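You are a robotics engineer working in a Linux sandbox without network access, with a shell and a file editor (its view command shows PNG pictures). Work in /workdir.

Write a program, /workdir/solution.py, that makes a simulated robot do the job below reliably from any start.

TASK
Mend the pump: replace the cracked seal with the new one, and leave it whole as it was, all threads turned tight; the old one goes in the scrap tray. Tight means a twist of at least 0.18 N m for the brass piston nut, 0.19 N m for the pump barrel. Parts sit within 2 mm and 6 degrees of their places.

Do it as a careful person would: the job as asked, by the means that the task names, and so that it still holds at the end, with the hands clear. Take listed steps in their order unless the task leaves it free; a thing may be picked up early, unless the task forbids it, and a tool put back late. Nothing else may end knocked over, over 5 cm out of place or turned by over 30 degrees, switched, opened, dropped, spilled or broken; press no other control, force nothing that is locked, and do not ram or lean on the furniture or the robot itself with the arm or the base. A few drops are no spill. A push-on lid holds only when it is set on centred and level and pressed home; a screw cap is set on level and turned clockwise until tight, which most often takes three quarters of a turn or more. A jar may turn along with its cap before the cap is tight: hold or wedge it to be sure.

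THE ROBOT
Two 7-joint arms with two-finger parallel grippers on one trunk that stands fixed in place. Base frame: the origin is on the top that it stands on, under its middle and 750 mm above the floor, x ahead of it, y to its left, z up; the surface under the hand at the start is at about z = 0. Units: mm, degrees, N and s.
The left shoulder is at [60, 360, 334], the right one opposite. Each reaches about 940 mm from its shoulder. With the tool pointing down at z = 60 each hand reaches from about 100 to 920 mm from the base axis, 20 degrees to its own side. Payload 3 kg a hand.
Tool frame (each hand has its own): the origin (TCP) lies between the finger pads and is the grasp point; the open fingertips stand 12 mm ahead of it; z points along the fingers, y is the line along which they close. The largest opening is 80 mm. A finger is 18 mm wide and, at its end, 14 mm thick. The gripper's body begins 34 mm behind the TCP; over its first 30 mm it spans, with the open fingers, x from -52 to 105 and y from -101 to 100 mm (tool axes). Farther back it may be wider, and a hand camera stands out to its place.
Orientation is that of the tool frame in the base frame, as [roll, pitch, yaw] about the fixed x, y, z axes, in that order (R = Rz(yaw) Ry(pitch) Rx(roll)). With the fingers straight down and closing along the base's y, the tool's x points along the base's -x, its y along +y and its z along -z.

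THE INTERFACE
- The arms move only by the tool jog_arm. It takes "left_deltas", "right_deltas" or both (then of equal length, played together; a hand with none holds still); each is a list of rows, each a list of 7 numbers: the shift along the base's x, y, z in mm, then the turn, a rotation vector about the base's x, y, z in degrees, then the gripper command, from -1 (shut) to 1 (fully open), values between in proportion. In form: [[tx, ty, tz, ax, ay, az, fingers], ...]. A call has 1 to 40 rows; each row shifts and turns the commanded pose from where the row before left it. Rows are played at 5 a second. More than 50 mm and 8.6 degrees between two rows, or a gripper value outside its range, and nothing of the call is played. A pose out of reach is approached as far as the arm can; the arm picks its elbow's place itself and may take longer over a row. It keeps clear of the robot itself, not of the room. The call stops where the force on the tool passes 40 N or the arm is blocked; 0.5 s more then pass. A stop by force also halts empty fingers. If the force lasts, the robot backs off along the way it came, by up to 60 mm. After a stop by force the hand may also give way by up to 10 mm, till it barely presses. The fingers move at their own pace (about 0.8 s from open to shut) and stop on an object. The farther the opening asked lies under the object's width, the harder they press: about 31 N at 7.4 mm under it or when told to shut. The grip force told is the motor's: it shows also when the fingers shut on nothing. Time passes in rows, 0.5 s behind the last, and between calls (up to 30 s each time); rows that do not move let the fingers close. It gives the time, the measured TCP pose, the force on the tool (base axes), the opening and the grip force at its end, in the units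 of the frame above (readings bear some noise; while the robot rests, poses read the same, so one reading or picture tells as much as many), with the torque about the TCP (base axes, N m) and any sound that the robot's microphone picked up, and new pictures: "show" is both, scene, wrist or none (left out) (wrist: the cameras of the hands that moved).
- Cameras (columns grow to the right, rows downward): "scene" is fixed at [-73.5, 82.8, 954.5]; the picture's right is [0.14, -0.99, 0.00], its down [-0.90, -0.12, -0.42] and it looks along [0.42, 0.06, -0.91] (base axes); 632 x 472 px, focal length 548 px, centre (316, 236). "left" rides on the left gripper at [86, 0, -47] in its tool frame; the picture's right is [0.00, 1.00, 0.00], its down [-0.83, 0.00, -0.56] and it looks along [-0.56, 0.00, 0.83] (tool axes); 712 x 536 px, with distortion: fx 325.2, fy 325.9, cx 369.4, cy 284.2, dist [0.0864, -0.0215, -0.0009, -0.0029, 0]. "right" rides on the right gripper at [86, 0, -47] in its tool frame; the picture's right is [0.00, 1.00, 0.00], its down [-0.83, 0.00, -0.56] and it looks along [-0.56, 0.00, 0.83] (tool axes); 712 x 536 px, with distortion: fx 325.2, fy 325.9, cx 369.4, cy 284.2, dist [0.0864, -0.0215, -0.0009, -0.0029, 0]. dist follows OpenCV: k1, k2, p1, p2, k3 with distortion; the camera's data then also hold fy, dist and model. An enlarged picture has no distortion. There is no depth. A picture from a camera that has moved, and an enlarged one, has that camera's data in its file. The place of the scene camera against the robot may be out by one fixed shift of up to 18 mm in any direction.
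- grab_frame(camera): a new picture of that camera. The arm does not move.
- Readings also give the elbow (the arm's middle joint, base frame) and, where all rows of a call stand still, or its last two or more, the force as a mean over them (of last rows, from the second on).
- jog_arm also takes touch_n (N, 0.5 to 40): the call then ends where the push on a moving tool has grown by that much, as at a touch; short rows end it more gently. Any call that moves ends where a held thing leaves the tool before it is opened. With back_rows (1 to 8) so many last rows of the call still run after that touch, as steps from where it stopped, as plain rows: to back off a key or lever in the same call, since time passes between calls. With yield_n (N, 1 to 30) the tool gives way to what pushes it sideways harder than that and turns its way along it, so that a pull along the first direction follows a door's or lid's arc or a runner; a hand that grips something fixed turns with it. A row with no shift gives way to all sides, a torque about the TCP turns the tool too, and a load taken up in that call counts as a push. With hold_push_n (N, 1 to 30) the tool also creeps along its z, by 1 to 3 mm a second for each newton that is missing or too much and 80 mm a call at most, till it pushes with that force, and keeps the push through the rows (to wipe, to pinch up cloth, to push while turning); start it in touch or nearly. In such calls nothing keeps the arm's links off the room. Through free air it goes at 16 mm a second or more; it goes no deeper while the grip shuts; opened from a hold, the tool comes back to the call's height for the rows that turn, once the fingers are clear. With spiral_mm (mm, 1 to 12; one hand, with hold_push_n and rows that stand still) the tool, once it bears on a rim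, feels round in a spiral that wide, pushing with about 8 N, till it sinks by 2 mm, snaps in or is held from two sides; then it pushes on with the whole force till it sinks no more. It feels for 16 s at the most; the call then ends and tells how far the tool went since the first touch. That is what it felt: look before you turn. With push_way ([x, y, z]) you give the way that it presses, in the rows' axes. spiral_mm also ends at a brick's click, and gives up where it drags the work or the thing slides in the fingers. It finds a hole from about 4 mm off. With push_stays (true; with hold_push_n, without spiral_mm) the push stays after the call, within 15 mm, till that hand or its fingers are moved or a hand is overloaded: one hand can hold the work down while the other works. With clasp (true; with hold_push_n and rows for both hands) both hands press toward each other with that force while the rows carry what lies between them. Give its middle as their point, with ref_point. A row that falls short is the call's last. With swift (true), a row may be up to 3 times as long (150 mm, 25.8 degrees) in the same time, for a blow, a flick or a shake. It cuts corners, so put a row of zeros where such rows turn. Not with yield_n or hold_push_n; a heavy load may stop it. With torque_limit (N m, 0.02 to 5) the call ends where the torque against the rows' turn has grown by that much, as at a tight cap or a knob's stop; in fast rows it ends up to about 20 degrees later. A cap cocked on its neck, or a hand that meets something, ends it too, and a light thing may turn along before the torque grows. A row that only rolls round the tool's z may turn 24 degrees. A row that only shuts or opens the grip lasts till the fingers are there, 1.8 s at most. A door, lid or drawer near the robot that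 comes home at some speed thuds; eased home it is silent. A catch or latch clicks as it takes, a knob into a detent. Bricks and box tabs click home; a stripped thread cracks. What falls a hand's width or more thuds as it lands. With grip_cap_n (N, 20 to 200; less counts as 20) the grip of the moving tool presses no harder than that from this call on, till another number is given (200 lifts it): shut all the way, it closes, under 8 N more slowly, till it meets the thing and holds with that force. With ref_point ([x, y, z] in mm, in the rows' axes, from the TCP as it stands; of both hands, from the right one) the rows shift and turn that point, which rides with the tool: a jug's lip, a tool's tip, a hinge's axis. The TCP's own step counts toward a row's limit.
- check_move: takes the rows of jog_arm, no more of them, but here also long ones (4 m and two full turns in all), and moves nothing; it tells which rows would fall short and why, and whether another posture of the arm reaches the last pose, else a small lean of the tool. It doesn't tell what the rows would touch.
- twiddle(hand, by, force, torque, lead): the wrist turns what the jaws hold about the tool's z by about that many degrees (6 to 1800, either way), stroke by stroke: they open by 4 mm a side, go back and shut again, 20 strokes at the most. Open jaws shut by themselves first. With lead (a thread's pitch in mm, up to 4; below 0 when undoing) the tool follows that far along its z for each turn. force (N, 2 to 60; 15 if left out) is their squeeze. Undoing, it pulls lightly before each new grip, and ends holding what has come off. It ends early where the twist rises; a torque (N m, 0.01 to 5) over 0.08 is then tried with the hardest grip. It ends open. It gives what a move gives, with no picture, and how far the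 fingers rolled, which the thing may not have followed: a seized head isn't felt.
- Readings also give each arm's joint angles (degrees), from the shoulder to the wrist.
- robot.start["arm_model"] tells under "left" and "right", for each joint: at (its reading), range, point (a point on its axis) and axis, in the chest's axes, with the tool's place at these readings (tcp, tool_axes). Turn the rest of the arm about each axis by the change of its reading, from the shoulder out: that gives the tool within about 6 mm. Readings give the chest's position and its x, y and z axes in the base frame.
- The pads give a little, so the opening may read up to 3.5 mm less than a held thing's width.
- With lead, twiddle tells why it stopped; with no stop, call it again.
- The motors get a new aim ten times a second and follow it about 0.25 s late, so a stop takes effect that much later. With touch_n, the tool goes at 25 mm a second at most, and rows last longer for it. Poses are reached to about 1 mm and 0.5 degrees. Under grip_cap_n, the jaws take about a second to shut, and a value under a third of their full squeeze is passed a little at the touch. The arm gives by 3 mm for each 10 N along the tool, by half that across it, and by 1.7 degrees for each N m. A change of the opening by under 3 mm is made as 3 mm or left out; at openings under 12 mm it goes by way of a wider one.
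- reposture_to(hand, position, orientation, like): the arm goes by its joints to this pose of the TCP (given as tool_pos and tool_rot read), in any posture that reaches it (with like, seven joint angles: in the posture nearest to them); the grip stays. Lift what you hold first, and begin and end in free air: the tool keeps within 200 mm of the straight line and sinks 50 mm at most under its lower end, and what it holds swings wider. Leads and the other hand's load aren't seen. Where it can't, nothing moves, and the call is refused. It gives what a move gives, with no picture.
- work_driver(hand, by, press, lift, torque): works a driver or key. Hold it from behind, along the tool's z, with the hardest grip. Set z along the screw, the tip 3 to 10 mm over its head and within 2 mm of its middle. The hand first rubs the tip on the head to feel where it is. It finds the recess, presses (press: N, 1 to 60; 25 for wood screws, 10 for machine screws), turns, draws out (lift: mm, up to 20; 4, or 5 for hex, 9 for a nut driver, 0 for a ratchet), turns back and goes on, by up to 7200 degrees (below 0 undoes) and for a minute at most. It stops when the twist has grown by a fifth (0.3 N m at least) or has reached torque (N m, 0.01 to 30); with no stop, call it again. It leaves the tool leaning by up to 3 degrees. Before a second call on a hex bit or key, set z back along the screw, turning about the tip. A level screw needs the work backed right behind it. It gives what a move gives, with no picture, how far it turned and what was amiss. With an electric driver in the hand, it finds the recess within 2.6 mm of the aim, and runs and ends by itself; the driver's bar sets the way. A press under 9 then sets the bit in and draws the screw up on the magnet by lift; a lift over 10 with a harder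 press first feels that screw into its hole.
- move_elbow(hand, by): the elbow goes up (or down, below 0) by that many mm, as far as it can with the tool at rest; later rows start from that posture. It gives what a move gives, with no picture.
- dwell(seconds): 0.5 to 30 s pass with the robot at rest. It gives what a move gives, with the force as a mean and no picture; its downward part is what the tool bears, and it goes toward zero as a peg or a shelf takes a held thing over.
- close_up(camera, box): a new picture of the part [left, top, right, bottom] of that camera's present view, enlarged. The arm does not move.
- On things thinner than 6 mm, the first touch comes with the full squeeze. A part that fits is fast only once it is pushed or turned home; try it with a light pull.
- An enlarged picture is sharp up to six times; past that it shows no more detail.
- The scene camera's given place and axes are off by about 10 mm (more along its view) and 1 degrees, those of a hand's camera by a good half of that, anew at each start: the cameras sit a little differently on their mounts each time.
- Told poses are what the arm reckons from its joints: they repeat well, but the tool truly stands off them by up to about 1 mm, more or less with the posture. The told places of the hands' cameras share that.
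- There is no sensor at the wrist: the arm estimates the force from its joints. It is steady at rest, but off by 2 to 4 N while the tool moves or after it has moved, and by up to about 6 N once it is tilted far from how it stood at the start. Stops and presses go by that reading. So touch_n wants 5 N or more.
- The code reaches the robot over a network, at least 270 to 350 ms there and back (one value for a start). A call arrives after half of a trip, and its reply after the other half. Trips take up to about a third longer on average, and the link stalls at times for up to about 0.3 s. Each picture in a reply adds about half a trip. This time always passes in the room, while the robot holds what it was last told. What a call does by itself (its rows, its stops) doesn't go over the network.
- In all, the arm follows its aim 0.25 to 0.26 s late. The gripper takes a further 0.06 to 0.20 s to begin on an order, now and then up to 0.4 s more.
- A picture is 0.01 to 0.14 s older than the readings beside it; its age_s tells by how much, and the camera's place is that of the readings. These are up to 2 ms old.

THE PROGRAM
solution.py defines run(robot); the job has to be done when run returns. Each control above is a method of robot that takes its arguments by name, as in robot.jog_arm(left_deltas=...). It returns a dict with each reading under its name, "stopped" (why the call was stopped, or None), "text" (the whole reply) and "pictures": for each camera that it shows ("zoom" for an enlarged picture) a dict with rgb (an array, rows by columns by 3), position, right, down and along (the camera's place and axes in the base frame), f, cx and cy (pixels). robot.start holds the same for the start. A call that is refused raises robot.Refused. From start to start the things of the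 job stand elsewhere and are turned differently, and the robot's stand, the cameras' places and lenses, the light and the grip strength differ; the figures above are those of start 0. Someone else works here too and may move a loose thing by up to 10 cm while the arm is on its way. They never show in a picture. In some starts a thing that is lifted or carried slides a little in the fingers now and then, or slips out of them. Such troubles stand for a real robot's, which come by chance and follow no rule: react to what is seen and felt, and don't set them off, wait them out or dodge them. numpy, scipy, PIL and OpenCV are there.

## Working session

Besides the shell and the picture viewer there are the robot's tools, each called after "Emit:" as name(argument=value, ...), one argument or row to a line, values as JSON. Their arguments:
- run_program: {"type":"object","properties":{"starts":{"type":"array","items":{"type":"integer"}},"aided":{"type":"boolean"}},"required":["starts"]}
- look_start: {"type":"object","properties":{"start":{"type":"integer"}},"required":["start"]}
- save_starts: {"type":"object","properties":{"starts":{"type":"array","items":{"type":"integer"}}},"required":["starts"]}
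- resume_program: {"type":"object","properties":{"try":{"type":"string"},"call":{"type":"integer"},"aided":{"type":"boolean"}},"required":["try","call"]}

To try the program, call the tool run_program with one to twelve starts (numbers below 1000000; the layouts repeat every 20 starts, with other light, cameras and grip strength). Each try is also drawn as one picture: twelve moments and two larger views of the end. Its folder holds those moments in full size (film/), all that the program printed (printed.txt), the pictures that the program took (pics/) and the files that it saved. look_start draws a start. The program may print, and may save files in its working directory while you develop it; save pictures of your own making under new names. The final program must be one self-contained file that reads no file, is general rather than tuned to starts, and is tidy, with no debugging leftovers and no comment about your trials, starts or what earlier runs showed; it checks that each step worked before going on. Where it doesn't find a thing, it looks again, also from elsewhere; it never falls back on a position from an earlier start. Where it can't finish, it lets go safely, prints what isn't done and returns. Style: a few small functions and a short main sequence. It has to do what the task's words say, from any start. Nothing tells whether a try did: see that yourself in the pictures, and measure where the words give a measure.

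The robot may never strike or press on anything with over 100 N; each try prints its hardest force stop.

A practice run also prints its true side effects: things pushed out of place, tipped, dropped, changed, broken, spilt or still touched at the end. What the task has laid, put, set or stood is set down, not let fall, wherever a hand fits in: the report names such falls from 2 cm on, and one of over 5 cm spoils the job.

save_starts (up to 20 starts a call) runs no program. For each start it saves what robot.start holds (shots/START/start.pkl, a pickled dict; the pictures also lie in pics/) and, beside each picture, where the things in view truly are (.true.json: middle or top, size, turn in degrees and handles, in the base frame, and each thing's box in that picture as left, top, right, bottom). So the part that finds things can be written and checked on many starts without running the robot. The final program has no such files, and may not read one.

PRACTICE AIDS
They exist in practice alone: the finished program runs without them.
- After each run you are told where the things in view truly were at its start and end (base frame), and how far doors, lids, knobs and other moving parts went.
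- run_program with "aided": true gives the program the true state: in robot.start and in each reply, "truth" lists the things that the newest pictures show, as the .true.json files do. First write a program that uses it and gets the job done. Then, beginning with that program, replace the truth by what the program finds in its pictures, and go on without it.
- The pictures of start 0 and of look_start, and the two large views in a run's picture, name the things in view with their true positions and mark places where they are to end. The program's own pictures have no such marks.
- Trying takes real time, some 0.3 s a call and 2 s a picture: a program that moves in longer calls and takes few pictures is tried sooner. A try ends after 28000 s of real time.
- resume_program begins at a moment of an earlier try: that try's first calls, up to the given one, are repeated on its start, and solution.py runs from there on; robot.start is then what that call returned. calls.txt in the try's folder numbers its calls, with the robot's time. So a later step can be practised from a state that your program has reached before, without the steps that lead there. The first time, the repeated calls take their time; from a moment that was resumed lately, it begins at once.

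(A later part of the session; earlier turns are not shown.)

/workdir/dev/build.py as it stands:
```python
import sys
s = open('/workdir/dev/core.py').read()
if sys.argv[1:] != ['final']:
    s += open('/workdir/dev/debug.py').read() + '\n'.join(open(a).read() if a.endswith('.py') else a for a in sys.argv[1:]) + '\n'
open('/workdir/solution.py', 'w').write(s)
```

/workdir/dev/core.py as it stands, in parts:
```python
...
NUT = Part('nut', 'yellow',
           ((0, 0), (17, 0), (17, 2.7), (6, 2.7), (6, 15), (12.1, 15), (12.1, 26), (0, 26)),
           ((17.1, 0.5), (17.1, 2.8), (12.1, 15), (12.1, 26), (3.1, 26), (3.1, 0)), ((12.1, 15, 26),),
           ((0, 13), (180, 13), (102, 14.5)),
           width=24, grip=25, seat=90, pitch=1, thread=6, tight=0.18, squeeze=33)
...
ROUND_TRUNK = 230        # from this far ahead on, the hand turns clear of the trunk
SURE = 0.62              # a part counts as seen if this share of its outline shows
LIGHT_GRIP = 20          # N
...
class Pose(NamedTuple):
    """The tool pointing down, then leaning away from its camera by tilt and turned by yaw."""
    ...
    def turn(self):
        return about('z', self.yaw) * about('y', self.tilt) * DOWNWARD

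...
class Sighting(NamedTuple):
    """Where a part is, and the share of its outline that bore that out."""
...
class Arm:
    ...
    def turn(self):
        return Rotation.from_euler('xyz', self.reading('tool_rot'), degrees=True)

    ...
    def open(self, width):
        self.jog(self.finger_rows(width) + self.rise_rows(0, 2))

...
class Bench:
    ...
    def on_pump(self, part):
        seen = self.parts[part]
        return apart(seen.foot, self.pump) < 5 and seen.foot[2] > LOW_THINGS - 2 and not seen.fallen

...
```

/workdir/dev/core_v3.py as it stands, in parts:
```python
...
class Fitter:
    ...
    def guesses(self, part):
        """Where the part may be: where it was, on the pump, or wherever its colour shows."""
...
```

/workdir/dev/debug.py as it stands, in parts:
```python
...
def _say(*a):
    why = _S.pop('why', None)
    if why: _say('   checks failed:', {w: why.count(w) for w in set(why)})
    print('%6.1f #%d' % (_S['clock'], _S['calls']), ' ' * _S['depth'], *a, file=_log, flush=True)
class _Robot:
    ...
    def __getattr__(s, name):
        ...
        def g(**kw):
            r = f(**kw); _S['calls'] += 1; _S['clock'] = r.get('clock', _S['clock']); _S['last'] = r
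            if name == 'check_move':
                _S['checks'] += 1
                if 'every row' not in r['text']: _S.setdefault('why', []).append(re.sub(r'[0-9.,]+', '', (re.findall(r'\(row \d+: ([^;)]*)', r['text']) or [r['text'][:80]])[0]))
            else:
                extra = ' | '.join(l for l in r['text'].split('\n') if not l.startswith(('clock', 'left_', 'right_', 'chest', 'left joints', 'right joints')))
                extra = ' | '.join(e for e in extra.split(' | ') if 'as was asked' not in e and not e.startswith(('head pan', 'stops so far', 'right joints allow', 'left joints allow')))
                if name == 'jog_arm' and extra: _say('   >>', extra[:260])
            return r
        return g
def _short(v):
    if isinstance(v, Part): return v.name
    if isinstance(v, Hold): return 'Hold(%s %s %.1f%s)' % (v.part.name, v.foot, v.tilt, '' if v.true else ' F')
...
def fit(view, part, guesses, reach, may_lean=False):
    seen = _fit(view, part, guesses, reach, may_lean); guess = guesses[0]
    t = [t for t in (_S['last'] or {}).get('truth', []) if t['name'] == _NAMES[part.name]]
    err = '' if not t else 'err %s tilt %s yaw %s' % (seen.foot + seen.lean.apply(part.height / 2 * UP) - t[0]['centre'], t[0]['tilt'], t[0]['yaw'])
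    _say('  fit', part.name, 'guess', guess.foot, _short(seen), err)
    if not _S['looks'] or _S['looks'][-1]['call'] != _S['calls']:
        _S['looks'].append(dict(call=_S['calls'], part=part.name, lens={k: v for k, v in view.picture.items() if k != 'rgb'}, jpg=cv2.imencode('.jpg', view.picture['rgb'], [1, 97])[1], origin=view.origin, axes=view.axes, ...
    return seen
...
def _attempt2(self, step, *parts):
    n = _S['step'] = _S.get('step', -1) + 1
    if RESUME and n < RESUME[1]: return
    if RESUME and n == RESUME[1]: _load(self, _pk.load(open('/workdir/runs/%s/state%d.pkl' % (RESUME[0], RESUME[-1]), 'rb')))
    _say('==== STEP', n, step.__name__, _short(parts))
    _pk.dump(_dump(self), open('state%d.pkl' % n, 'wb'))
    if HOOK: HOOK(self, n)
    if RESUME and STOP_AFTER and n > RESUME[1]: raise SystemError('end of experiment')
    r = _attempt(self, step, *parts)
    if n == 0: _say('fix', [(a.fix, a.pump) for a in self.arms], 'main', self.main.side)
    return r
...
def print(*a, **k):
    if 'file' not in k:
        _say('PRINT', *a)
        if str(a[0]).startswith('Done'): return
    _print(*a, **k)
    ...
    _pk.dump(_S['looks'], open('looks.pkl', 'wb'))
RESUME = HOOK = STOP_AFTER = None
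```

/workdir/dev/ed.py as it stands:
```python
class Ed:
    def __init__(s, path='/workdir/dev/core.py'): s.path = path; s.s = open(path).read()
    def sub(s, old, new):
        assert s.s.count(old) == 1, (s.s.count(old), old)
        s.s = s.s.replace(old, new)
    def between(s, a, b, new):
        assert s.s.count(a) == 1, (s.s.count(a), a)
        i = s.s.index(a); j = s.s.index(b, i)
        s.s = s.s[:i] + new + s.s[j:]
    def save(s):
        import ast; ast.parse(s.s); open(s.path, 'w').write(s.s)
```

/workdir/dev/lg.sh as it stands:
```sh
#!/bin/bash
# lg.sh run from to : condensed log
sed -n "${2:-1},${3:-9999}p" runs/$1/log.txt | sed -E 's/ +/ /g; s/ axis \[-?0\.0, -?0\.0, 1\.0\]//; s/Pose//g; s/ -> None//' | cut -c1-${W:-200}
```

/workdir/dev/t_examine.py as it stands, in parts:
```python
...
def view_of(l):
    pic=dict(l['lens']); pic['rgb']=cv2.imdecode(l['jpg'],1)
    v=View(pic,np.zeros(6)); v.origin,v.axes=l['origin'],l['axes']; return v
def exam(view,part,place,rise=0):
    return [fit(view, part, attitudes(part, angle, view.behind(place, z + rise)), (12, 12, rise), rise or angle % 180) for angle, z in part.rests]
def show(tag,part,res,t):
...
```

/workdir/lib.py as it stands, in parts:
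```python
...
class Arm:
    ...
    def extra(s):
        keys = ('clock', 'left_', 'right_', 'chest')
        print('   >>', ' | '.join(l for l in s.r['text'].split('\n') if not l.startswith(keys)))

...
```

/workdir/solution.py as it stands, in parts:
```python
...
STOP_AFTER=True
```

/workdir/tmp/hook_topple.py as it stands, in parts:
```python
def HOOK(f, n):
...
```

```bash
cd /workdir; W=230 dev/lg.sh 019_start31 | head -90
```

```text
 0.0 #0 PRINT Done: find the pump, the tray and the new seal
 0.0 #0 PRINT Done: take off the barrel
 0.0 #0 PRINT Done: take off the nut
 0.0 #0 PRINT Done: lay the cracked seal in the tray
 0.0 #0 PRINT Done: put on the new seal
 0.0 #0 ==== STEP 5 put_on (nut)
 0.0 #0 locate (nut)
 401.1 #3 fit nut guess [321. -6. 0.] Seen([328.6 -7.8 0. ] q0.12) err [-10.4 9.2 -1. ] tilt 102 yaw 82.0
 401.1 #4 fit nut guess [205.1 10.2 96. ] Seen([208.4 7.1 83.9] q0.30) 
 401.1 #6 fit nut guess [339.4 -17.5 0. ] Seen([342. -9.8 0. ] q0.20) err [ 3. 7.2 -1. ] tilt 102 yaw 82.0
 401.1 #6 fit nut guess [339.4 -17.5 26. ] Seen([332.7 -23.4 26. ] axis [0.0, 0.0, -1.0] q0.28) err [-6.3 -6.4 -1. ] tilt 102 yaw 82.0
 401.1 #6 fit nut guess [326. -17.8 17.2] Seen([348.9 -25.2 17.6] axis [-0.74, 0.63, -0.24] q0.70) err [ 0.3 -0. 0.5] tilt 102 yaw 82.0
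 401.1 #6 fit nut guess [329.7 -8.9 11.4] Seen([330.3 -2.1 12.3] axis [0.75, -0.64, 0.17] q0.43) err [1.1 6.6 0.5] tilt 102 yaw 82.0
 401.1 #6 take (nut [205.1 10.2 90. ])
 401.1 #6 make_handy (nut)
 401.1 #6 way_to (Hold(nut [-18.1 0. 7. ] -24.0 F) [348.9 -25.2 17.6] (-40.28)) | at ([320.7 -6.7 169.9] 31 0) w 58.0 0.0 q [-30 -21 88 147 35 40 -2] F [ 0.6 -0.9 0.2]
 401.1 #7 way_to (Hold(nut [14.9 -0. 12.5] 42.0 F) [348.9 -25.2 17.6] (139.72)) -> way3 to ([334.1 -12.6 16.9] 140 42) | at ([320.7 -6.7 169.9] 31 0) w 58.0 0.0 q [-30 -21 88 147 35 40 -2] F [ 0.6 -0.9 0.2]
 401.1 #7 free_spot (Hold(nut [24. -0. 33.2] -36.0 F) (left right))
 401.1 #7 way_to (Hold(nut [24. -0. 33.2] -36.0 F) [291. 27. 0.]) | at ([320.7 -6.7 169.9] 31 0) w 58.0 0.0 q [-30 -21 88 147 35 40 -2] F [ 0.6 -0.9 0.2]
 401.1 #7 way_to (Hold(nut [24. -0. 33.2] -36.0 F) [354. 39. 0.]) | at ([320.7 -6.7 169.9] 31 0) w 58.0 0.0 q [-30 -21 88 147 35 40 -2] F [ 0.6 -0.9 0.2]
 401.1 #8 way_to (Hold(nut [24. -0. 33.2] -36.0 F) [213. -78. 0.]) -> way3 to ([213. -78.1 41. ] 78 -36) | at ([320.7 -6.7 169.9] 31 0) w 58.0 0.0 q [-30 -21 88 147 35 40 -2] F [ 0.6 -0.9 0.2]
 401.1 #8 free_spot -> [213. -78. 0.] | at ([320.7 -6.7 169.9] 31 0) w 58.0 0.0 q [-30 -21 88 147 35 40 -2] F [ 0.6 -0.9 0.2]
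 401.1 #8 pick (Hold(nut [14.9 -0. 12.5] 42.0 F) (139.72))
 401.1 #9 way_to (Hold(nut [14.9 -0. 12.5] 42.0 F) [348.9 -25.2 17.6] (139.72)) -> way3 to ([334.1 -12.6 16.9] 140 42) | at ([320.7 -6.7 169.9] 31 0) w 58.0 0.0 q [-30 -21 88 147 35 40 -2] F [ 0.6 -0.9 0.2]
 413.8 #12 fit nut guess [348.9 -25.2 17.6] Seen([349.4 -25.3 17.6] axis [-0.74, 0.63, -0.24] q0.72) err [ 0.8 -0.1 0.5] tilt 102 yaw 82.0
 420.2 #16 PRINT Once more: the fingers did not get round the part
 420.2 #16 recover ()
 430.6 #19 locate (nut)
 433.6 #22 fit nut guess [349.4 -25.3 17.6] Seen([349.9 -25.9 17.6] axis [-0.74, 0.63, -0.24] q0.76) err [ 1.2 -0.7 0.5] tilt 102 yaw 82.0
 433.6 #22 take (nut [205.1 10.2 90. ])
 433.6 #22 make_handy (nut)
 433.6 #22 way_to (Hold(nut [-18.1 0. 7. ] -24.0 F) [349.9 -25.9 17.6] (-40.16)) | at ([349.6 -24.5 170.5] 143 0) w 61.9 0.0 q [-20 -4 71 148 7 34 -99] F [ 0.1 -0.9 1.1]
 433.6 #23 way_to (Hold(nut [14.9 -0. 12.5] 42.0 F) [349.9 -25.9 17.6] (139.84)) -> way3 to ([335. -13.3 16.9] 140 42) | at ([349.6 -24.5 170.5] 143 0) w 61.9 0.0 q [-20 -4 71 148 7 34 -99] F [ 0.1 -0.9 1.1]
 433.6 #23 free_spot (Hold(nut [24. -0. 33.2] -36.0 F) (left right))
 433.6 #23 way_to (Hold(nut [24. -0. 33.2] -36.0 F) [291. 24. 0.]) | at ([349.6 -24.5 170.5] 143 0) w 61.9 0.0 q [-20 -4 71 148 7 34 -99] F [ 0.1 -0.9 1.1]
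 433.6 #23 way_to (Hold(nut [24. -0. 33.2] -36.0 F) [354. 39. 0.]) | at ([349.6 -24.5 170.5] 143 0) w 61.9 0.0 q [-20 -4 71 148 7 34 -99] F [ 0.1 -0.9 1.1]
 433.6 #24 way_to (Hold(nut [24. -0. 33.2] -36.0 F) [213. -78. 0.]) -> way3 to ([213. -78.1 41. ] 78 -36) | at ([349.6 -24.5 170.5] 143 0) w 61.9 0.0 q [-20 -4 71 148 7 34 -99] F [ 0.1 -0.9 1.1]
 433.6 #24 free_spot -> [213. -78. 0.] | at ([349.6 -24.5 170.5] 143 0) w 61.9 0.0 q [-20 -4 71 148 7 34 -99] F [ 0.1 -0.9 1.1]
 433.6 #24 pick (Hold(nut [14.9 -0. 12.5] 42.0 F) (139.84))
 433.6 #25 way_to (Hold(nut [14.9 -0. 12.5] 42.0 F) [349.9 -25.9 17.6] (139.84)) -> way3 to ([335. -13.3 16.9] 140 42) | at ([349.6 -24.5 170.5] 143 0) w 61.9 0.0 q [-20 -4 71 148 7 34 -99] F [ 0.1 -0.9 1.1]
 441.6 #28 fit nut guess [349.9 -25.9 17.6] Seen([349.6 -25.1 17.6] axis [-0.74, 0.63, -0.24] q0.70) err [0.9 0. 0.5] tilt 102 yaw 82.0
 448.1 #32 PRINT Once more: the fingers did not get round the part
 448.1 #32 recover ()
 458.1 #35 locate (nut)
 461.1 #38 fit nut guess [349.6 -25.1 17.6] Seen([350. -26. 17.6] axis [-0.74, 0.63, -0.24] q0.73) err [ 1.3 -0.8 0.5] tilt 102 yaw 82.0
 461.1 #38 take (nut [205.1 10.2 90. ])
 461.1 #38 make_handy (nut)
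 461.1 #38 way_to (Hold(nut [-18.1 0. 7. ] -24.0 F) [350. -26. 17.6] (-40.32)) | at ([349.9 -24.8 170. ] 144 -0) w 61.9 0.1 q [ -20 -4 70 148 7 34 -100] F [-1.9 0.1 -1.5]
 461.1 #39 way_to (Hold(nut [14.9 -0. 12.5] 42.0 F) [350. -26. 17.6] (139.68)) -> way3 to ([335.2 -13.4 16.9] 140 42) | at ([349.9 -24.8 170. ] 144 -0) w 61.9 0.1 q [ -20 -4 70 148 7 34 -100] F [-1.9 0.1 -1.5]
 461.1 #39 free_spot (Hold(nut [24. -0. 33.2] -36.0 F) (left right))
 461.1 #39 way_to (Hold(nut [24. -0. 33.2] -36.0 F) [291. 24. 0.]) | at ([349.9 -24.8 170. ] 144 -0) w 61.9 0.1 q [ -20 -4 70 148 7 34 -100] F [-1.9 0.1 -1.5]
 461.1 #39 way_to (Hold(nut [24. -0. 33.2] -36.0 F) [354. 39. 0.]) | at ([349.9 -24.8 170. ] 144 -0) w 61.9 0.1 q [ -20 -4 70 148 7 34 -100] F [-1.9 0.1 -1.5]
 461.1 #40 way_to (Hold(nut [24. -0. 33.2] -36.0 F) [213. -78. 0.]) -> way3 to ([213. -78.1 41. ] 78 -36) | at ([349.9 -24.8 170. ] 144 -0) w 61.9 0.1 q [ -20 -4 70 148 7 34 -100] F [-1.9 0.1 -1.5]
 461.1 #40 free_spot -> [213. -78. 0.] | at ([349.9 -24.8 170. ] 144 -0) w 61.9 0.1 q [ -20 -4 70 148 7 34 -100] F [-1.9 0.1 -1.5]
 461.1 #40 pick (Hold(nut [14.9 -0. 12.5] 42.0 F) (139.68))
 461.1 #41 way_to (Hold(nut [14.9 -0. 12.5] 42.0 F) [350. -26. 17.6] (139.68)) -> way3 to ([335.2 -13.4 16.9] 140 42) | at ([349.9 -24.8 170. ] 144 -0) w 61.9 0.1 q [ -20 -4 70 148 7 34 -100] F [-1.9 0.1 -1.5]
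 468.9 #44 fit nut guess [350. -26. 17.6] Seen([349.5 -25.2 17.6] axis [-0.74, 0.63, -0.24] q0.69) err [ 0.9 -0. 0.5] tilt 102 yaw 82.0
 475.1 #48 PRINT Once more: the fingers did not get round the part
 475.1 #48 recover ()
 485.0 #51 locate (nut)
 487.9 #54 fit nut guess [349.5 -25.2 17.6] Seen([349.7 -25.8 17.6] axis [-0.74, 0.63, -0.24] q0.75) err [ 1.1 -0.7 0.5] tilt 102 yaw 82.0
 487.9 #54 take (nut [205.1 10.2 90. ])
 487.9 #54 make_handy (nut)
 487.9 #54 way_to (Hold(nut [-18.1 0. 7. ] -24.0 F) [349.7 -25.8 17.6] (-40.29)) | at ([350. -25. 169.8] 143 -0) w 61.9 0.0 q [-18 -4 68 148 6 33 -98] F [-1.6 -0.5 0.1]
 487.9 #55 way_to (Hold(nut [14.9 -0. 12.5] 42.0 F) [349.7 -25.8 17.6] (139.71)) -> way3 to ([334.9 -13.3 16.9] 140 42) | at ([350. -25. 169.8] 143 -0) w 61.9 0.0 q [-18 -4 68 148 6 33 -98] F [-1.6 -0.5 0.1]
 487.9 #55 free_spot (Hold(nut [24. -0. 33.2] -36.0 F) (left right))
 487.9 #55 way_to (Hold(nut [24. -0. 33.2] -36.0 F) [291. 24. 0.]) | at ([350. -25. 169.8] 143 -0) w 61.9 0.0 q [-18 -4 68 148 6 33 -98] F [-1.6 -0.5 0.1]
 487.9 #55 way_to (Hold(nut [24. -0. 33.2] -36.0 F) [354. 39. 0.]) | at ([350. -25. 169.8] 143 -0) w 61.9 0.0 q [-18 -4 68 148 6 33 -98] F [-1.6 -0.5 0.1]
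 487.9 #56 way_to (Hold(nut [24. -0. 33.2] -36.0 F) [213. -78. 0.]) -> way3 to ([213. -78.1 41. ] 78 -36) | at ([350. -25. 169.8] 143 -0) w 61.9 0.0 q [-18 -4 68 148 6 33 -98] F [-1.6 -0.5 0.1]
 487.9 #56 free_spot -> [213. -78. 0.] | at ([350. -25. 169.8] 143 -0) w 61.9 0.0 q [-18 -4 68 148 6 33 -98] F [-1.6 -0.5 0.1]
 487.9 #56 pick (Hold(nut [14.9 -0. 12.5] 42.0 F) (139.71))
 487.9 #57 way_to (Hold(nut [14.9 -0. 12.5] 42.0 F) [349.7 -25.8 17.6] (139.71)) -> way3 to ([334.9 -13.3 16.9] 140 42) | at ([350. -25. 169.8] 143 -0) w 61.9 0.0 q [-18 -4 68 148 6 33 -98] F [-1.6 -0.5 0.1]
 495.8 #60 fit nut guess [349.7 -25.8 17.6] Seen([349.5 -25.2 17.6] axis [-0.74, 0.63, -0.24] q0.75) err [ 0.9 -0.1 0.5] tilt 102 yaw 82.0
 503.5 #65 PRINT Once more: the fingers did not get round the part
 503.5 #65 recover ()
 513.9 #68 locate (nut)
 516.8 #71 fit nut guess [349.5 -25.2 17.6] Seen([349.5 -25. 18.5] axis [-0.74, 0.61, -0.3] q0.73) err [ 1. -0.2 0.5] tilt 102 yaw 82.0
 516.8 #71 take (nut [205.1 10.2 90. ])
 516.8 #71 make_handy (nut)
 516.8 #71 way_to (Hold(nut [-18.1 -0. 6.1] -24.0 F) [349.5 -25. 18.5] (-39.50)) | at ([350. -24.9 169.8] 144 -0) w 61.9 0.0 q [-16 -3 66 148 5 34 -98] F [-0.5 0.4 1.4]
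 516.8 #72 way_to (Hold(nut [15.2 0. 11.6] 42.0 F) [349.5 -25. 18.5] (140.50)) -> way3 to ([334.8 -12.9 16.9] 141 42) | at ([350. -24.9 169.8] 144 -0) w 61.9 0.0 q [-16 -3 66 148 5 34 -98] F [-0.5 0.4 1.4]
 516.8 #72 free_spot (Hold(nut [24.1 0. 33.1] -36.0 F) (left right))
 516.8 #72 way_to (Hold(nut [24.1 0. 33.1] -36.0 F) [291. 24. 0.]) | at ([350. -24.9 169.8] 144 -0) w 61.9 0.0 q [-16 -3 66 148 5 34 -98] F [-0.5 0.4 1.4]
 516.8 #72 way_to (Hold(nut [24.1 0. 33.1] -36.0 F) [354. 39. 0.]) | at ([350. -24.9 169.8] 144 -0) w 61.9 0.0 q [-16 -3 66 148 5 34 -98] F [-0.5 0.4 1.4]
 516.8 #73 way_to (Hold(nut [24.1 0. 33.1] -36.0 F) [213. -78. 0.]) -> way3 to ([213. -78. 41.] 78 -36) | at ([350. -24.9 169.8] 144 -0) w 61.9 0.0 q [-16 -3 66 148 5 34 -98] F [-0.5 0.4 1.4]
 516.8 #73 free_spot -> [213. -78. 0.] | at ([350. -24.9 169.8] 144 -0) w 61.9 0.0 q [-16 -3 66 148 5 34 -98] F [-0.5 0.4 1.4]
 516.8 #73 pick (Hold(nut [15.2 0. 11.6] 42.0 F) (140.50))
 516.8 #74 way_to (Hold(nut [15.2 0. 11.6] 42.0 F) [349.5 -25. 18.5] (140.50)) -> way3 to ([334.8 -12.9 16.9] 141 42) | at ([350. -24.9 169.8] 144 -0) w 61.9 0.0 q [-16 -3 66 148 5 34 -98] F [-0.5 0.4 1.4]
 525.0 #77 fit nut guess [349.5 -25. 18.5] Seen([348.8 -24.4 18.5] axis [-0.74, 0.61, -0.3] q0.45) err [0.3 0.4 0.5] tilt 102 yaw 82.0
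 525.0 #77 PRINT Once more: the nut is not where it was
```

```bash
cd /workdir && sed -n 12,18p runs/019_start31/calls.txt | cut -c1-200; ls runs/019_start31 runs/019_start31/pics | head -40; python3 - <<'E'
import sys; sys.path.insert(0,'dev')
from t_examine import *
L=pickle.load(open('runs/019_start31/looks.pkl','rb'))
print([(l['call'],round(float(l['seen'][2]),2)) for l in L])
ims=[cv2.resize(cv2.imdecode(l['jpg'],1),(400,320)) for l in L if l['call'] in (6,12,22,28,71,77)]
cv2.imwrite('tmp/a.png',cv2.cvtColor(np.vstack([np.hstack(ims[:3]),np.hstack(ims[3:6])]),cv2.COLOR_RGB2BGR))
E
```

```text
12 24.4 s close_up
13 31.4 s jog_arm
14 31.7 s grab_frame
15 34.8 s jog_arm
16 37.4 s jog_arm
17 38.4 s jog_arm
18 38.7 s grab_frame
runs/019_start31:
calls.txt
film
film.png
log.txt
looks.pkl
pics
printed.txt
solution.py
state5.pkl
state6.pkl

runs/019_start31/pics:
296_zoom.json
296_zoom.png
297_zoom.json
297_zoom.png
298_right.json
298_right.png
299_zoom.json
299_zoom.png
306_zoom.json
306_zoom.png
317_zoom.json
317_zoom.png
323_zoom.json
323_zoom.png
334_zoom.json
334_zoom.png
340_zoom.json
340_zoom.png
351_zoom.json
351_zoom.png
357_zoom.json
357_zoom.png
369_zoom.json
369_zoom.png
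375_zoom.json
375_zoom.png
381_zoom.json
[(3, 0.12), (4, 0.3), (6, 0.2), (12, 0.72), (22, 0.76), (28, 0.7), (38, 0.73), (44, 0.69), (54, 0.75), (60, 0.75), (71, 0.73), (77, 0.45), (83, 0.71), (89, 0.43), (95, 0.7), (101, 0.41), (107, 0.72), (113, 0.43)]
```

View /workdir/tmp/a.png

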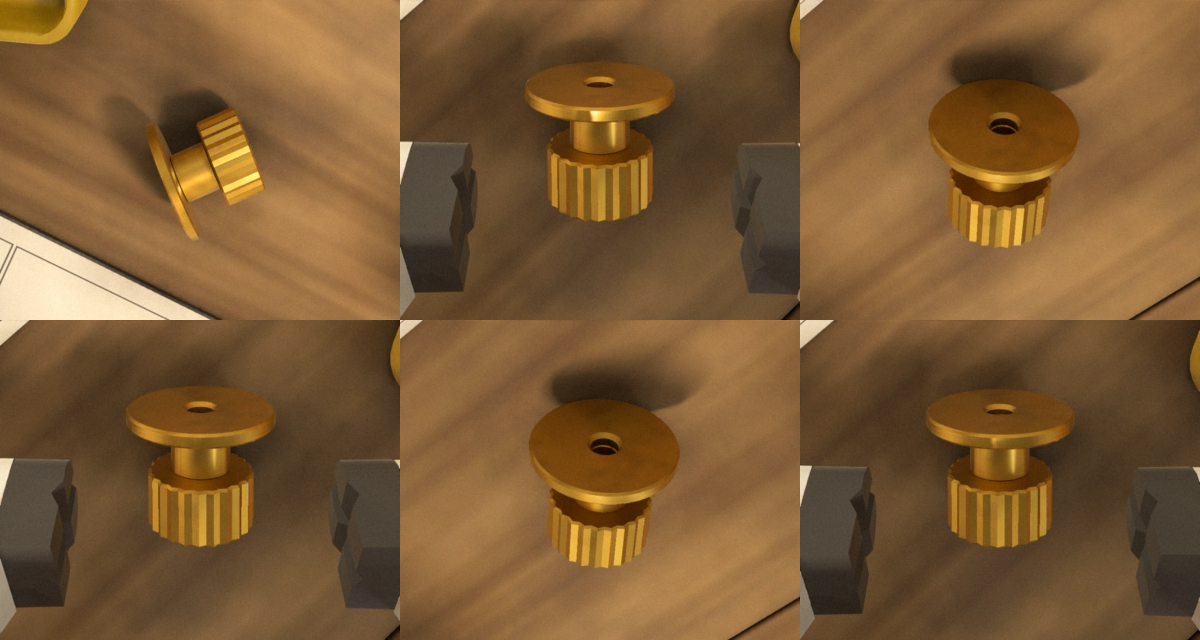

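View /workdir/runs/019_start31/film.png

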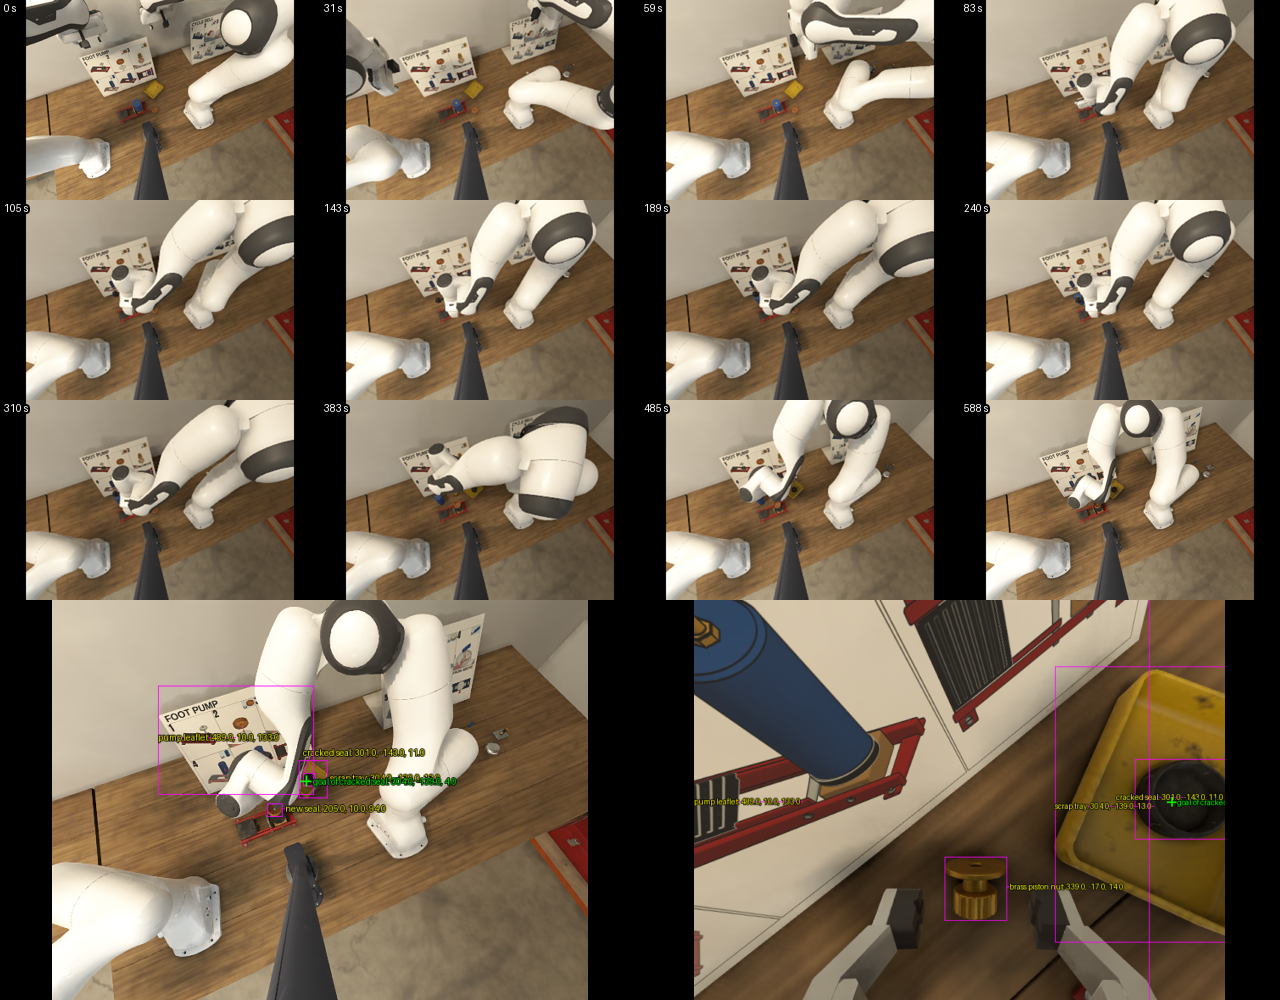

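```bash
cd /workdir && python3 - <<'E'
import sys; sys.path.insert(0,'dev')
from ed import Ed
e=Ed('/workdir/dev/debug.py')
e.sub("""                if name == 'jog_arm' and extra: _say('   >>', extra[:260])
""","""                if name == 'jog_arm' and extra: _say('   >>', extra[:260])
                if name == 'jog_arm' and (r['stopped'] or VERBOSE):
                    sd = 'left' if 'left_deltas' in kw else 'right'
                    _say('   ::', str(r['stopped'])[:60], *(np.array(r[sd + k]) for k in ('_tool_pos', '_contact_force')), np.round(r[sd + '_torque'], 2).tolist(), np.round(r[sd + '_joint angles']).astype(int))
""")
e.sub("RESUME = HOOK = STOP_AFTER = None","RESUME = HOOK = STOP_AFTER = VERBOSE = None")
e.save()
E
python3 dev/build.py "RESUME={398.8:('017_start31',5),339.1:('018_start71',2),458.8:('018_start45',6,33)}" "STOP_AFTER=VERBOSE=True" "TRIES=1"
python3 - <<'E'
import pickle,sys; sys.path.insert(0,'/workdir/dev')
d=pickle.load(open('/workdir/runs/017_start31/state5.pkl','rb')); print(d['parts'].items().__repr__()[:900], d['tray'])
E
```

```text
dict_items([('barrel', (array([309., 111.,   0.]), Rotation.from_matrix(array([[1., 0., 0.],
                            [0., 1., 0.],
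                            [0., 0., 1.]])), 0.0)), ('nut', (array([321.,  -6.,   0.]), Rotation.from_matrix(array([[1., 0., 0.],
                            [0., 1., 0.],
                            [0., 0., 1.]])), 0.0)), ('cracked seal', (array([ 301.16482507, -143.02399943,    4.        ]), Rotation.from_matrix(array([[1., 0., 0.],
                            [0., 1., 0.],
                            [0., 0., 1.]])), np.float64(0.9178082191780822))), ('new seal', (array([204.71056858,   9.9319735 ,  86.69897201]), Rotation.from_matrix(array([[1., 0., 0.],
                            [0., 1., 0.],
                            [0., 0., 1.]])), np.float64(0.8327272727272728)))]) [[ 236.2444458  -103.70380402    4.        ]
 [ 287.61480713 -212.15234375    4.        ]
 [ 377.98858643 -169.34371948    4.        ]
 [ 326.6182251   -60.89517212    4.        ]]
```

Emit:
resume_program(
  try="017_start31",
  call=255,
  aided=true,
)

```text
start 31: the program ran to its end; ended at 423 s after 18 calls; force stops 0; side effects: pump barrel is still touched; picture: runs/020_start31/film.png
truly, at the start (base frame, mm): new seal middle [155.0, -87.0, 7.0], turned 73.0 degrees; pump barrel middle [205.0, 10.0, 84.0], turned -90.0 degrees; scrap tray top [304.0, -139.0, 4.0], turned -64.0 degrees; pump leaflet middle [489.0, 10.0, 133.0], turned -90.0 degrees; scrap tray middle [304.0, -139.0, 13.0], turned -64.0 degrees
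truly, at the end (base frame, mm): new seal middle [205.0, 10.0, 94.0], turned 75.0 degrees; brass piston nut middle [339.0, -17.0, 14.0], turned 82.0 degrees; pump barrel middle [308.0, 112.0, 54.0], turned 89.0 degrees; cracked seal middle [301.0, -143.0, 11.0], turned 91.0 degrees; scrap tray top [304.0, -139.0, 4.0], turned -64.0 degrees; scrap tray middle [304.0, -139.0, 13.0], turned -64.0 degrees; pump leaflet middle [489.0, 10.0, 133.0], turned -90.0 degrees
Once more: the fingers did not get round the part
Gave up: it failed time and again. Not done: screw on the nut; screw on the barrel
t))
         ~~~~^^^^^^^^^^^^^^^
  File "solution.py", line 1136, in run
    fitter.attempt(fitter.stand_back)
    ~~~~~~~~~~~~~~^^^^^^^^^^^^^^^^^^^
  File "solution.py", line 1227, in _attempt2
    if RESUME and STOP_AFTER and n > RESUME[1]: raise SystemError('end of experiment')
                                                ^^^^^^^^^^^^^^^^^^^^^^^^^^^^^^^^^^^^^^
SystemError: end of experiment

clock 423, calls 18, checks 4, step 6
```

```bash
cd /workdir && W=200 dev/lg.sh 020_start31 | grep "::" ; python3 - <<'E'
import sys; sys.path.insert(0,'dev')
from core import *
import re
np.set_printoptions(suppress=True, precision=0)
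l=[l for l in open('runs/020_start31/log.txt') if '::' in l][-1]
pos=np.array(re.findall(r'\[([^\]]*)\]',l)[0].split(),float)
p=Pose(pos,140,42)
for a in range(180,361,30):
    q=np.array([309+25.5*np.cos(np.radians(a)),111+25.5*np.sin(np.radians(a)),95])
    print(a,p.turn.inv().apply(q-pos))
print('nozzle',p.turn.inv().apply(np.array([309,111,108])-pos))
E
ls runs/020_start31/film; find / -name "hand*.obj" -o -name "hand*.stl" 2>/dev/null | head -3
```

```text
 401.0 #2 :: None [321. -5.8 170. ] [ 0.7 -1.3 -0.2] [0.06, 0.05, -0.01] [-31 -21 88 147 35 40 -2]
 409.3 #10 :: None [320.8 -5.8 170. ] [ 0.9 -1.2 0. ] [0.06, 0.07, -0.01] [-31 -21 88 147 35 40 -2]
 414.1 #11 :: None [333.6 -13. 55.7] [1.5 0.1 1.8] [0.03, 0.06, -0.12] [-56 -41 125 141 -12 30 -58]
 415.9 #13 :: None [334.2 -11.7 54.5] [ 1.2 -0.2 0.8] [0.04, -0.06, -0.1] [-56 -42 125 140 -12 31 -58]
 417.6 #14 :: stopped in row 4 (right hand): the force on the tool changed [334.5 -11.5 47.1] [ 1.6 -0.1 1.3] [0.14, 0.12, -0.01] [-57 -42 126 140 -11 29 -58]
 419.0 #15 :: stopped in row 3 (right hand): the force on the tool changed [334.4 -11.1 45.8] [ 1.1 -0.9 4.2] [0.46, 0.1, 0.03] [-58 -42 126 140 -11 28 -58]
 420.5 #16 :: stopped in row 3 (right hand): the force on the tool changed [335. -9.7 44. ] [0.3 0.7 0.7] [0.08, -0.19, 0.04] [-58 -42 127 141 -11 27 -58]
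 421.9 #17 :: stopped in row 3 (right hand): the force on the tool changed [334.4 -10. 42.3] [-0.1 0.1 0.5] [-0.02, -0.12, -0.11] [-58 -42 127 141 -10 26 -57]
 423.3 #18 :: stopped in row 3 (right hand): the force on the tool changed [334.7 -9.7 41.4] [ 0.5 -1.3 2.6] [0.32, 0.18, 0.03] [-58 -42 127 141 -10 26 -57]
180 [ -51.  -60. -118.]
210 [ -43.  -52. -111.]
240 [ -33.  -51. -102.]
270 [-24. -56. -94.]
300 [-19. -67. -89.]
330 [-18. -80. -88.]
360 [-22. -92. -92.]
nozzle [ -28.  -76. -115.]
00_397s.png
01_397s.png
02_397s.png
03_419s.png
04_419s.png
05_419s.png
06_419s.png
07_419s.png
08_419s.png
09_423s.png
10_423s.png
11_423s.png
```

```bash
cd /workdir && cat > tmp/e1.py <<'E'
import sys; sys.path.insert(0,'dev')
from ed import Ed
e=Ed()
e.sub("for half, z in ((19, -34), (33, -62))","for half, z in ((19, -34), (33, -62), (28, -95))")
e.sub("""    points += product((-48, 48), (-30, 30), (-100, -140))
    points += [(side * 88 + 55 * np.cos(a), y, -210 + 55 * np.sin(a))
               for side, y, a in product((-1, 1), (-45, 0, 45), np.radians(range(0, 360, 30)))]
""","""    circle = np.exp(1j * np.radians(range(0, 360, 30)))
    points += [(c.real, c.imag, z) for c, z in product(55 * circle, (-100, -140))]
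    points += [(x + c.real, y, c.imag - 210) for c, x, y in product(55 * circle, (-88, 88), (-45, 0, 45))]
""")
e.sub("""        return self.angle > 12
""","""        return self.angle > 12

    @property
    def lying(self):
        return 45 < self.angle < 135
""")
e.sub("free = np.r_[reach, may_lean, may_lean] > 0","free = np.r_[reach, may_lean or guesses[0].lying, may_lean] > 0")
e.sub("(12, 12, rise), rise or angle % 180) for angle","(12, 12, rise), rise > 0) for angle")
e.sub("if 45 < seen.angle < 135:","if seen.lying:")
e.sub("(14, 14, rise), True)])","(14, 14, rise), rise > 0)])")
e.sub("(7, 7, 6 * bench.on_pump(part)), bench.parts[part].fallen)","(7, 7, 6 * bench.on_pump(part)))")
e.sub("""(3.1, 26), (3.1, 0)), ((12.1, 15, 26),),""","""(3.1, 26), (3.1, 0)),
           ((6, 4, 15), (12.1, 15, 26)),""")
e.save()
E
python3 tmp/e1.py; sed -i 's/(12, 12, rise), rise or angle % 180)/(12, 12, rise), rise > 0)/' dev/t_examine.py; python3 dev/t_examine.py 2>&1 | cut -c1-150
cat > tmp/tb.py <<'E'
import sys; sys.path.insert(0,'dev')
from t_examine import *
import dataclasses
N1=dataclasses.replace(NUT, walls=NUT.walls[1:])
d=[];q=[]
for run in sorted(glob.glob('runs/018_start*'))[:8]+['runs/019_start31']:
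    for l in pickle.load(open(run+'/looks.pkl','rb')):
        if l['part']!='nut' or l['seen'][2]<0.6: continue
        v=view_of(l); g=Sighting(*l['seen'])
        a=fit(v,N1,[g],(4,4,4)); b=fit(v,NUT,[g],(4,4,4))
        d.append(b.foot-a.foot); q.append((a.quality,b.quality))
np.set_printoptions(precision=2)
print(len(d),np.abs(d).max(0),np.mean(d,0),np.min(q,0),np.mean(q,0)); print(np.array(q[-8:]).T)
E
python3 tmp/tb.py
```

```text
near 0.27 0.23 0.73 angle 102 head 140 err [-0.9  0.2  0.5] true tilt 102
near 0.18 0.20 0.73 angle 102 head 140 err [ 1.2 -0.3  0.5] true tilt 102
near 0.21 0.41 0.71 angle 102 head 140 err [-0.9 -1.6  0.5] true tilt 102
near 0.22 0.30 0.73 angle 102 head 140 err [ 1.4 -0.8  0.5] true tilt 102
near 0.23 0.20 0.78 angle 102 head 140 err [0.2 1.5 0.5] true tilt 102
near 0.26 0.27 0.75 angle 102 head 140 err [0.  1.6 0.5] true tilt 102
near 0.24 0.28 0.67 angle 102 head 140 err [0.9 0.  0.5] true tilt 102
near 0.15 0.29 0.69 angle 102 head 140 err [2.7 0.4 0.5] true tilt 102
near 0.21 0.27 0.67 angle 102 head 141 err [0.1 0.5 0.5] true tilt 102
time 1.0299138493008084
false [0.29, 0.32, 0.3, 0.23, 0.33, 0.35, 0.35]
false, free [0.31, 0.31, 0.33, 0.3] 5.016877889633179
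near 0.31 0.85 0.57 angle 180 head 0 err [ 2.1 -0.2  0. ] true tilt 180
near 0.36 1.00 0.35 angle 180 head 0 err [ 1.2 -0.8  0. ] true tilt 180
near 0.29 0.88 0.33 angle 180 head 0 err [ 2.7 -1.9  0. ] true tilt 180
near 0.37 1.00 0.55 angle 180 head 0 err [0.4 1.  0. ] true tilt 180
near 0.33 0.85 0.51 angle 180 head 0 err [ 0.7 -0.4 -0. ] true tilt 180
near 0.26 0.94 0.28 angle 180 head 0 err [-0.   0.1  0. ] true tilt 180
near 0.29 0.94 0.48 angle 180 head 0 err [0.8 0.3 0. ] true tilt 180
near 0.30 0.96 0.38 angle 180 head 0 err [ 0.  -0.4  0. ] true tilt 180
time 0.9135878384113312
false [0.29, 0.37, 0.46]
false, free [0.25, 0.25, 0.35, 0.35] 5.516939043998718
new seal blob off [ 2.9 -1.5] 0.89 0.74 0.55 angle 0 head 0 err [ 0.8 -1.1  0. ] true tilt 0
nut blob off [2.  0.7] 0.86 0.40 0.28 angle 0 head 0 err [-0.   0.1  0. ] true tilt 0
barrel blob off [-0.2  3.1] 0.28 0.89 angle 90 head -179 err [-1.1  0.   0.5] true tilt 90
nut blob off [-1.  -2.1] 0.90 0.45 0.27 angle 0 head 0 err [-0.5 -0.4  0. ] true tilt 0
barrel blob off [9.1 4.4] 0.14 0.80 angle 90 head 0 err [10.9 -1.4  0.5] true tilt 90
nut blob off [-0.1 -3.1] 0.88 0.54 0.25 angle 0 head 0 err [ 0.3 -0.8  0. ] true tilt 0
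barrel blob off [9.3 1.5] 0.16 0.84 angle 90 head -179 err [-1.2 -1.7  0.5] true tilt 90
new seal blob off [ 2.  -1.3] 0.93 0.73 0.48 angle 0 head 0 err [ 0.9 -0.8  0. ] true tilt 0
nut blob off [2.1 1.3] 0.86 0.54 0.33 angle 0 head 0 err [-0.3  0.1  0. ] true tilt 0
barrel blob off [2.4 2.1] 0.14 0.90 angle 90 head -179 err [-1.1  0.2  0.5] true tilt 90
new seal blob off [-0.5 -1.2] 0.94 0.70 0.48 angle 0 head 0 err [-1.6 -0.5  0. ] true tilt 0
nut no patch
55 [1.09 1.   0.66] [-0.    0.    0.03] [0.67 0.67] [0.78 0.78]
[[0.75 0.72 0.78 0.72 0.71 0.73 0.72 0.73]
 [0.75 0.72 0.78 0.71 0.71 0.73 0.72 0.73]]
```

```bash
cd /workdir && cat > tmp/e1.py <<'E'
import sys; sys.path.insert(0,'dev')
from ed import Ed
e=Ed()
e.sub("""(3.1, 26), (3.1, 0)),
           ((6, 4, 15), (12.1, 15, 26)),""","""(3.1, 26), (3.1, 0)), ((12.1, 15, 26),),""")
e.sub("SURE = 0.62  ","SURE = 0.6   ")
e.save()
e=Ed('/workdir/dev/debug.py')
e.sub("raise SystemError('end of experiment')","return")
e.sub("""    if HOOK: HOOK(self, n)
    if RESUME and STOP_AFTER and n > RESUME[1]: return
""","""    if HOOK: HOOK(self, n)
    if RESUME and STOP_AFTER and RESUME[1] < n < 7: return
""")
e.save()
E
python3 tmp/e1.py; python3 dev/build.py "RESUME={398.8:('017_start31',5),339.1:('018_start71',2),458.8:('018_start45',6,33)}" "STOP_AFTER=True"
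```

```text
(no output)
```

Emit:
resume_program(
  try="017_start31",
  call=255,
  aided=true,
)

```text
start 31: the program ran to its end; ended at 575 s after 213 calls; force stops 0; side effects: pump nut is still touched; picture: runs/021_start31/film.png
truly, at the start (base frame, mm): new seal middle [155.0, -87.0, 7.0], turned 73.0 degrees; pump barrel middle [205.0, 10.0, 84.0], turned -90.0 degrees; scrap tray top [304.0, -139.0, 4.0], turned -64.0 degrees; pump leaflet middle [489.0, 10.0, 133.0], turned -90.0 degrees; scrap tray middle [304.0, -139.0, 13.0], turned -64.0 degrees
truly, at the end (base frame, mm): new seal middle [205.0, 10.0, 94.0], turned 75.0 degrees; brass piston nut middle [357.0, -35.0, 151.0], turned -142.0 degrees; pump barrel middle [308.0, 112.0, 54.0], turned 88.0 degrees; cracked seal middle [301.0, -143.0, 11.0], turned 91.0 degrees; scrap tray top [304.0, -139.0, 4.0], turned -64.0 degrees; pump leaflet middle [489.0, 10.0, 133.0], turned -90.0 degrees; scrap tray middle [304.0, -139.0, 13.0], turned -64.0 degrees
Once more: the arm fell short
Once more: there is no room for the nut
Once more: there is no room for the nut
Once more: there is no room for the nut
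Once more: there is no room for the nut
Once more: there is no room for the nut
Once more: there is no room for the nut
Once more: there is no room for the nut
Gave up: it failed time and again. Not done: screw on the nut; screw on the barrel
clock 566, calls 213, checks 164, step 6
```

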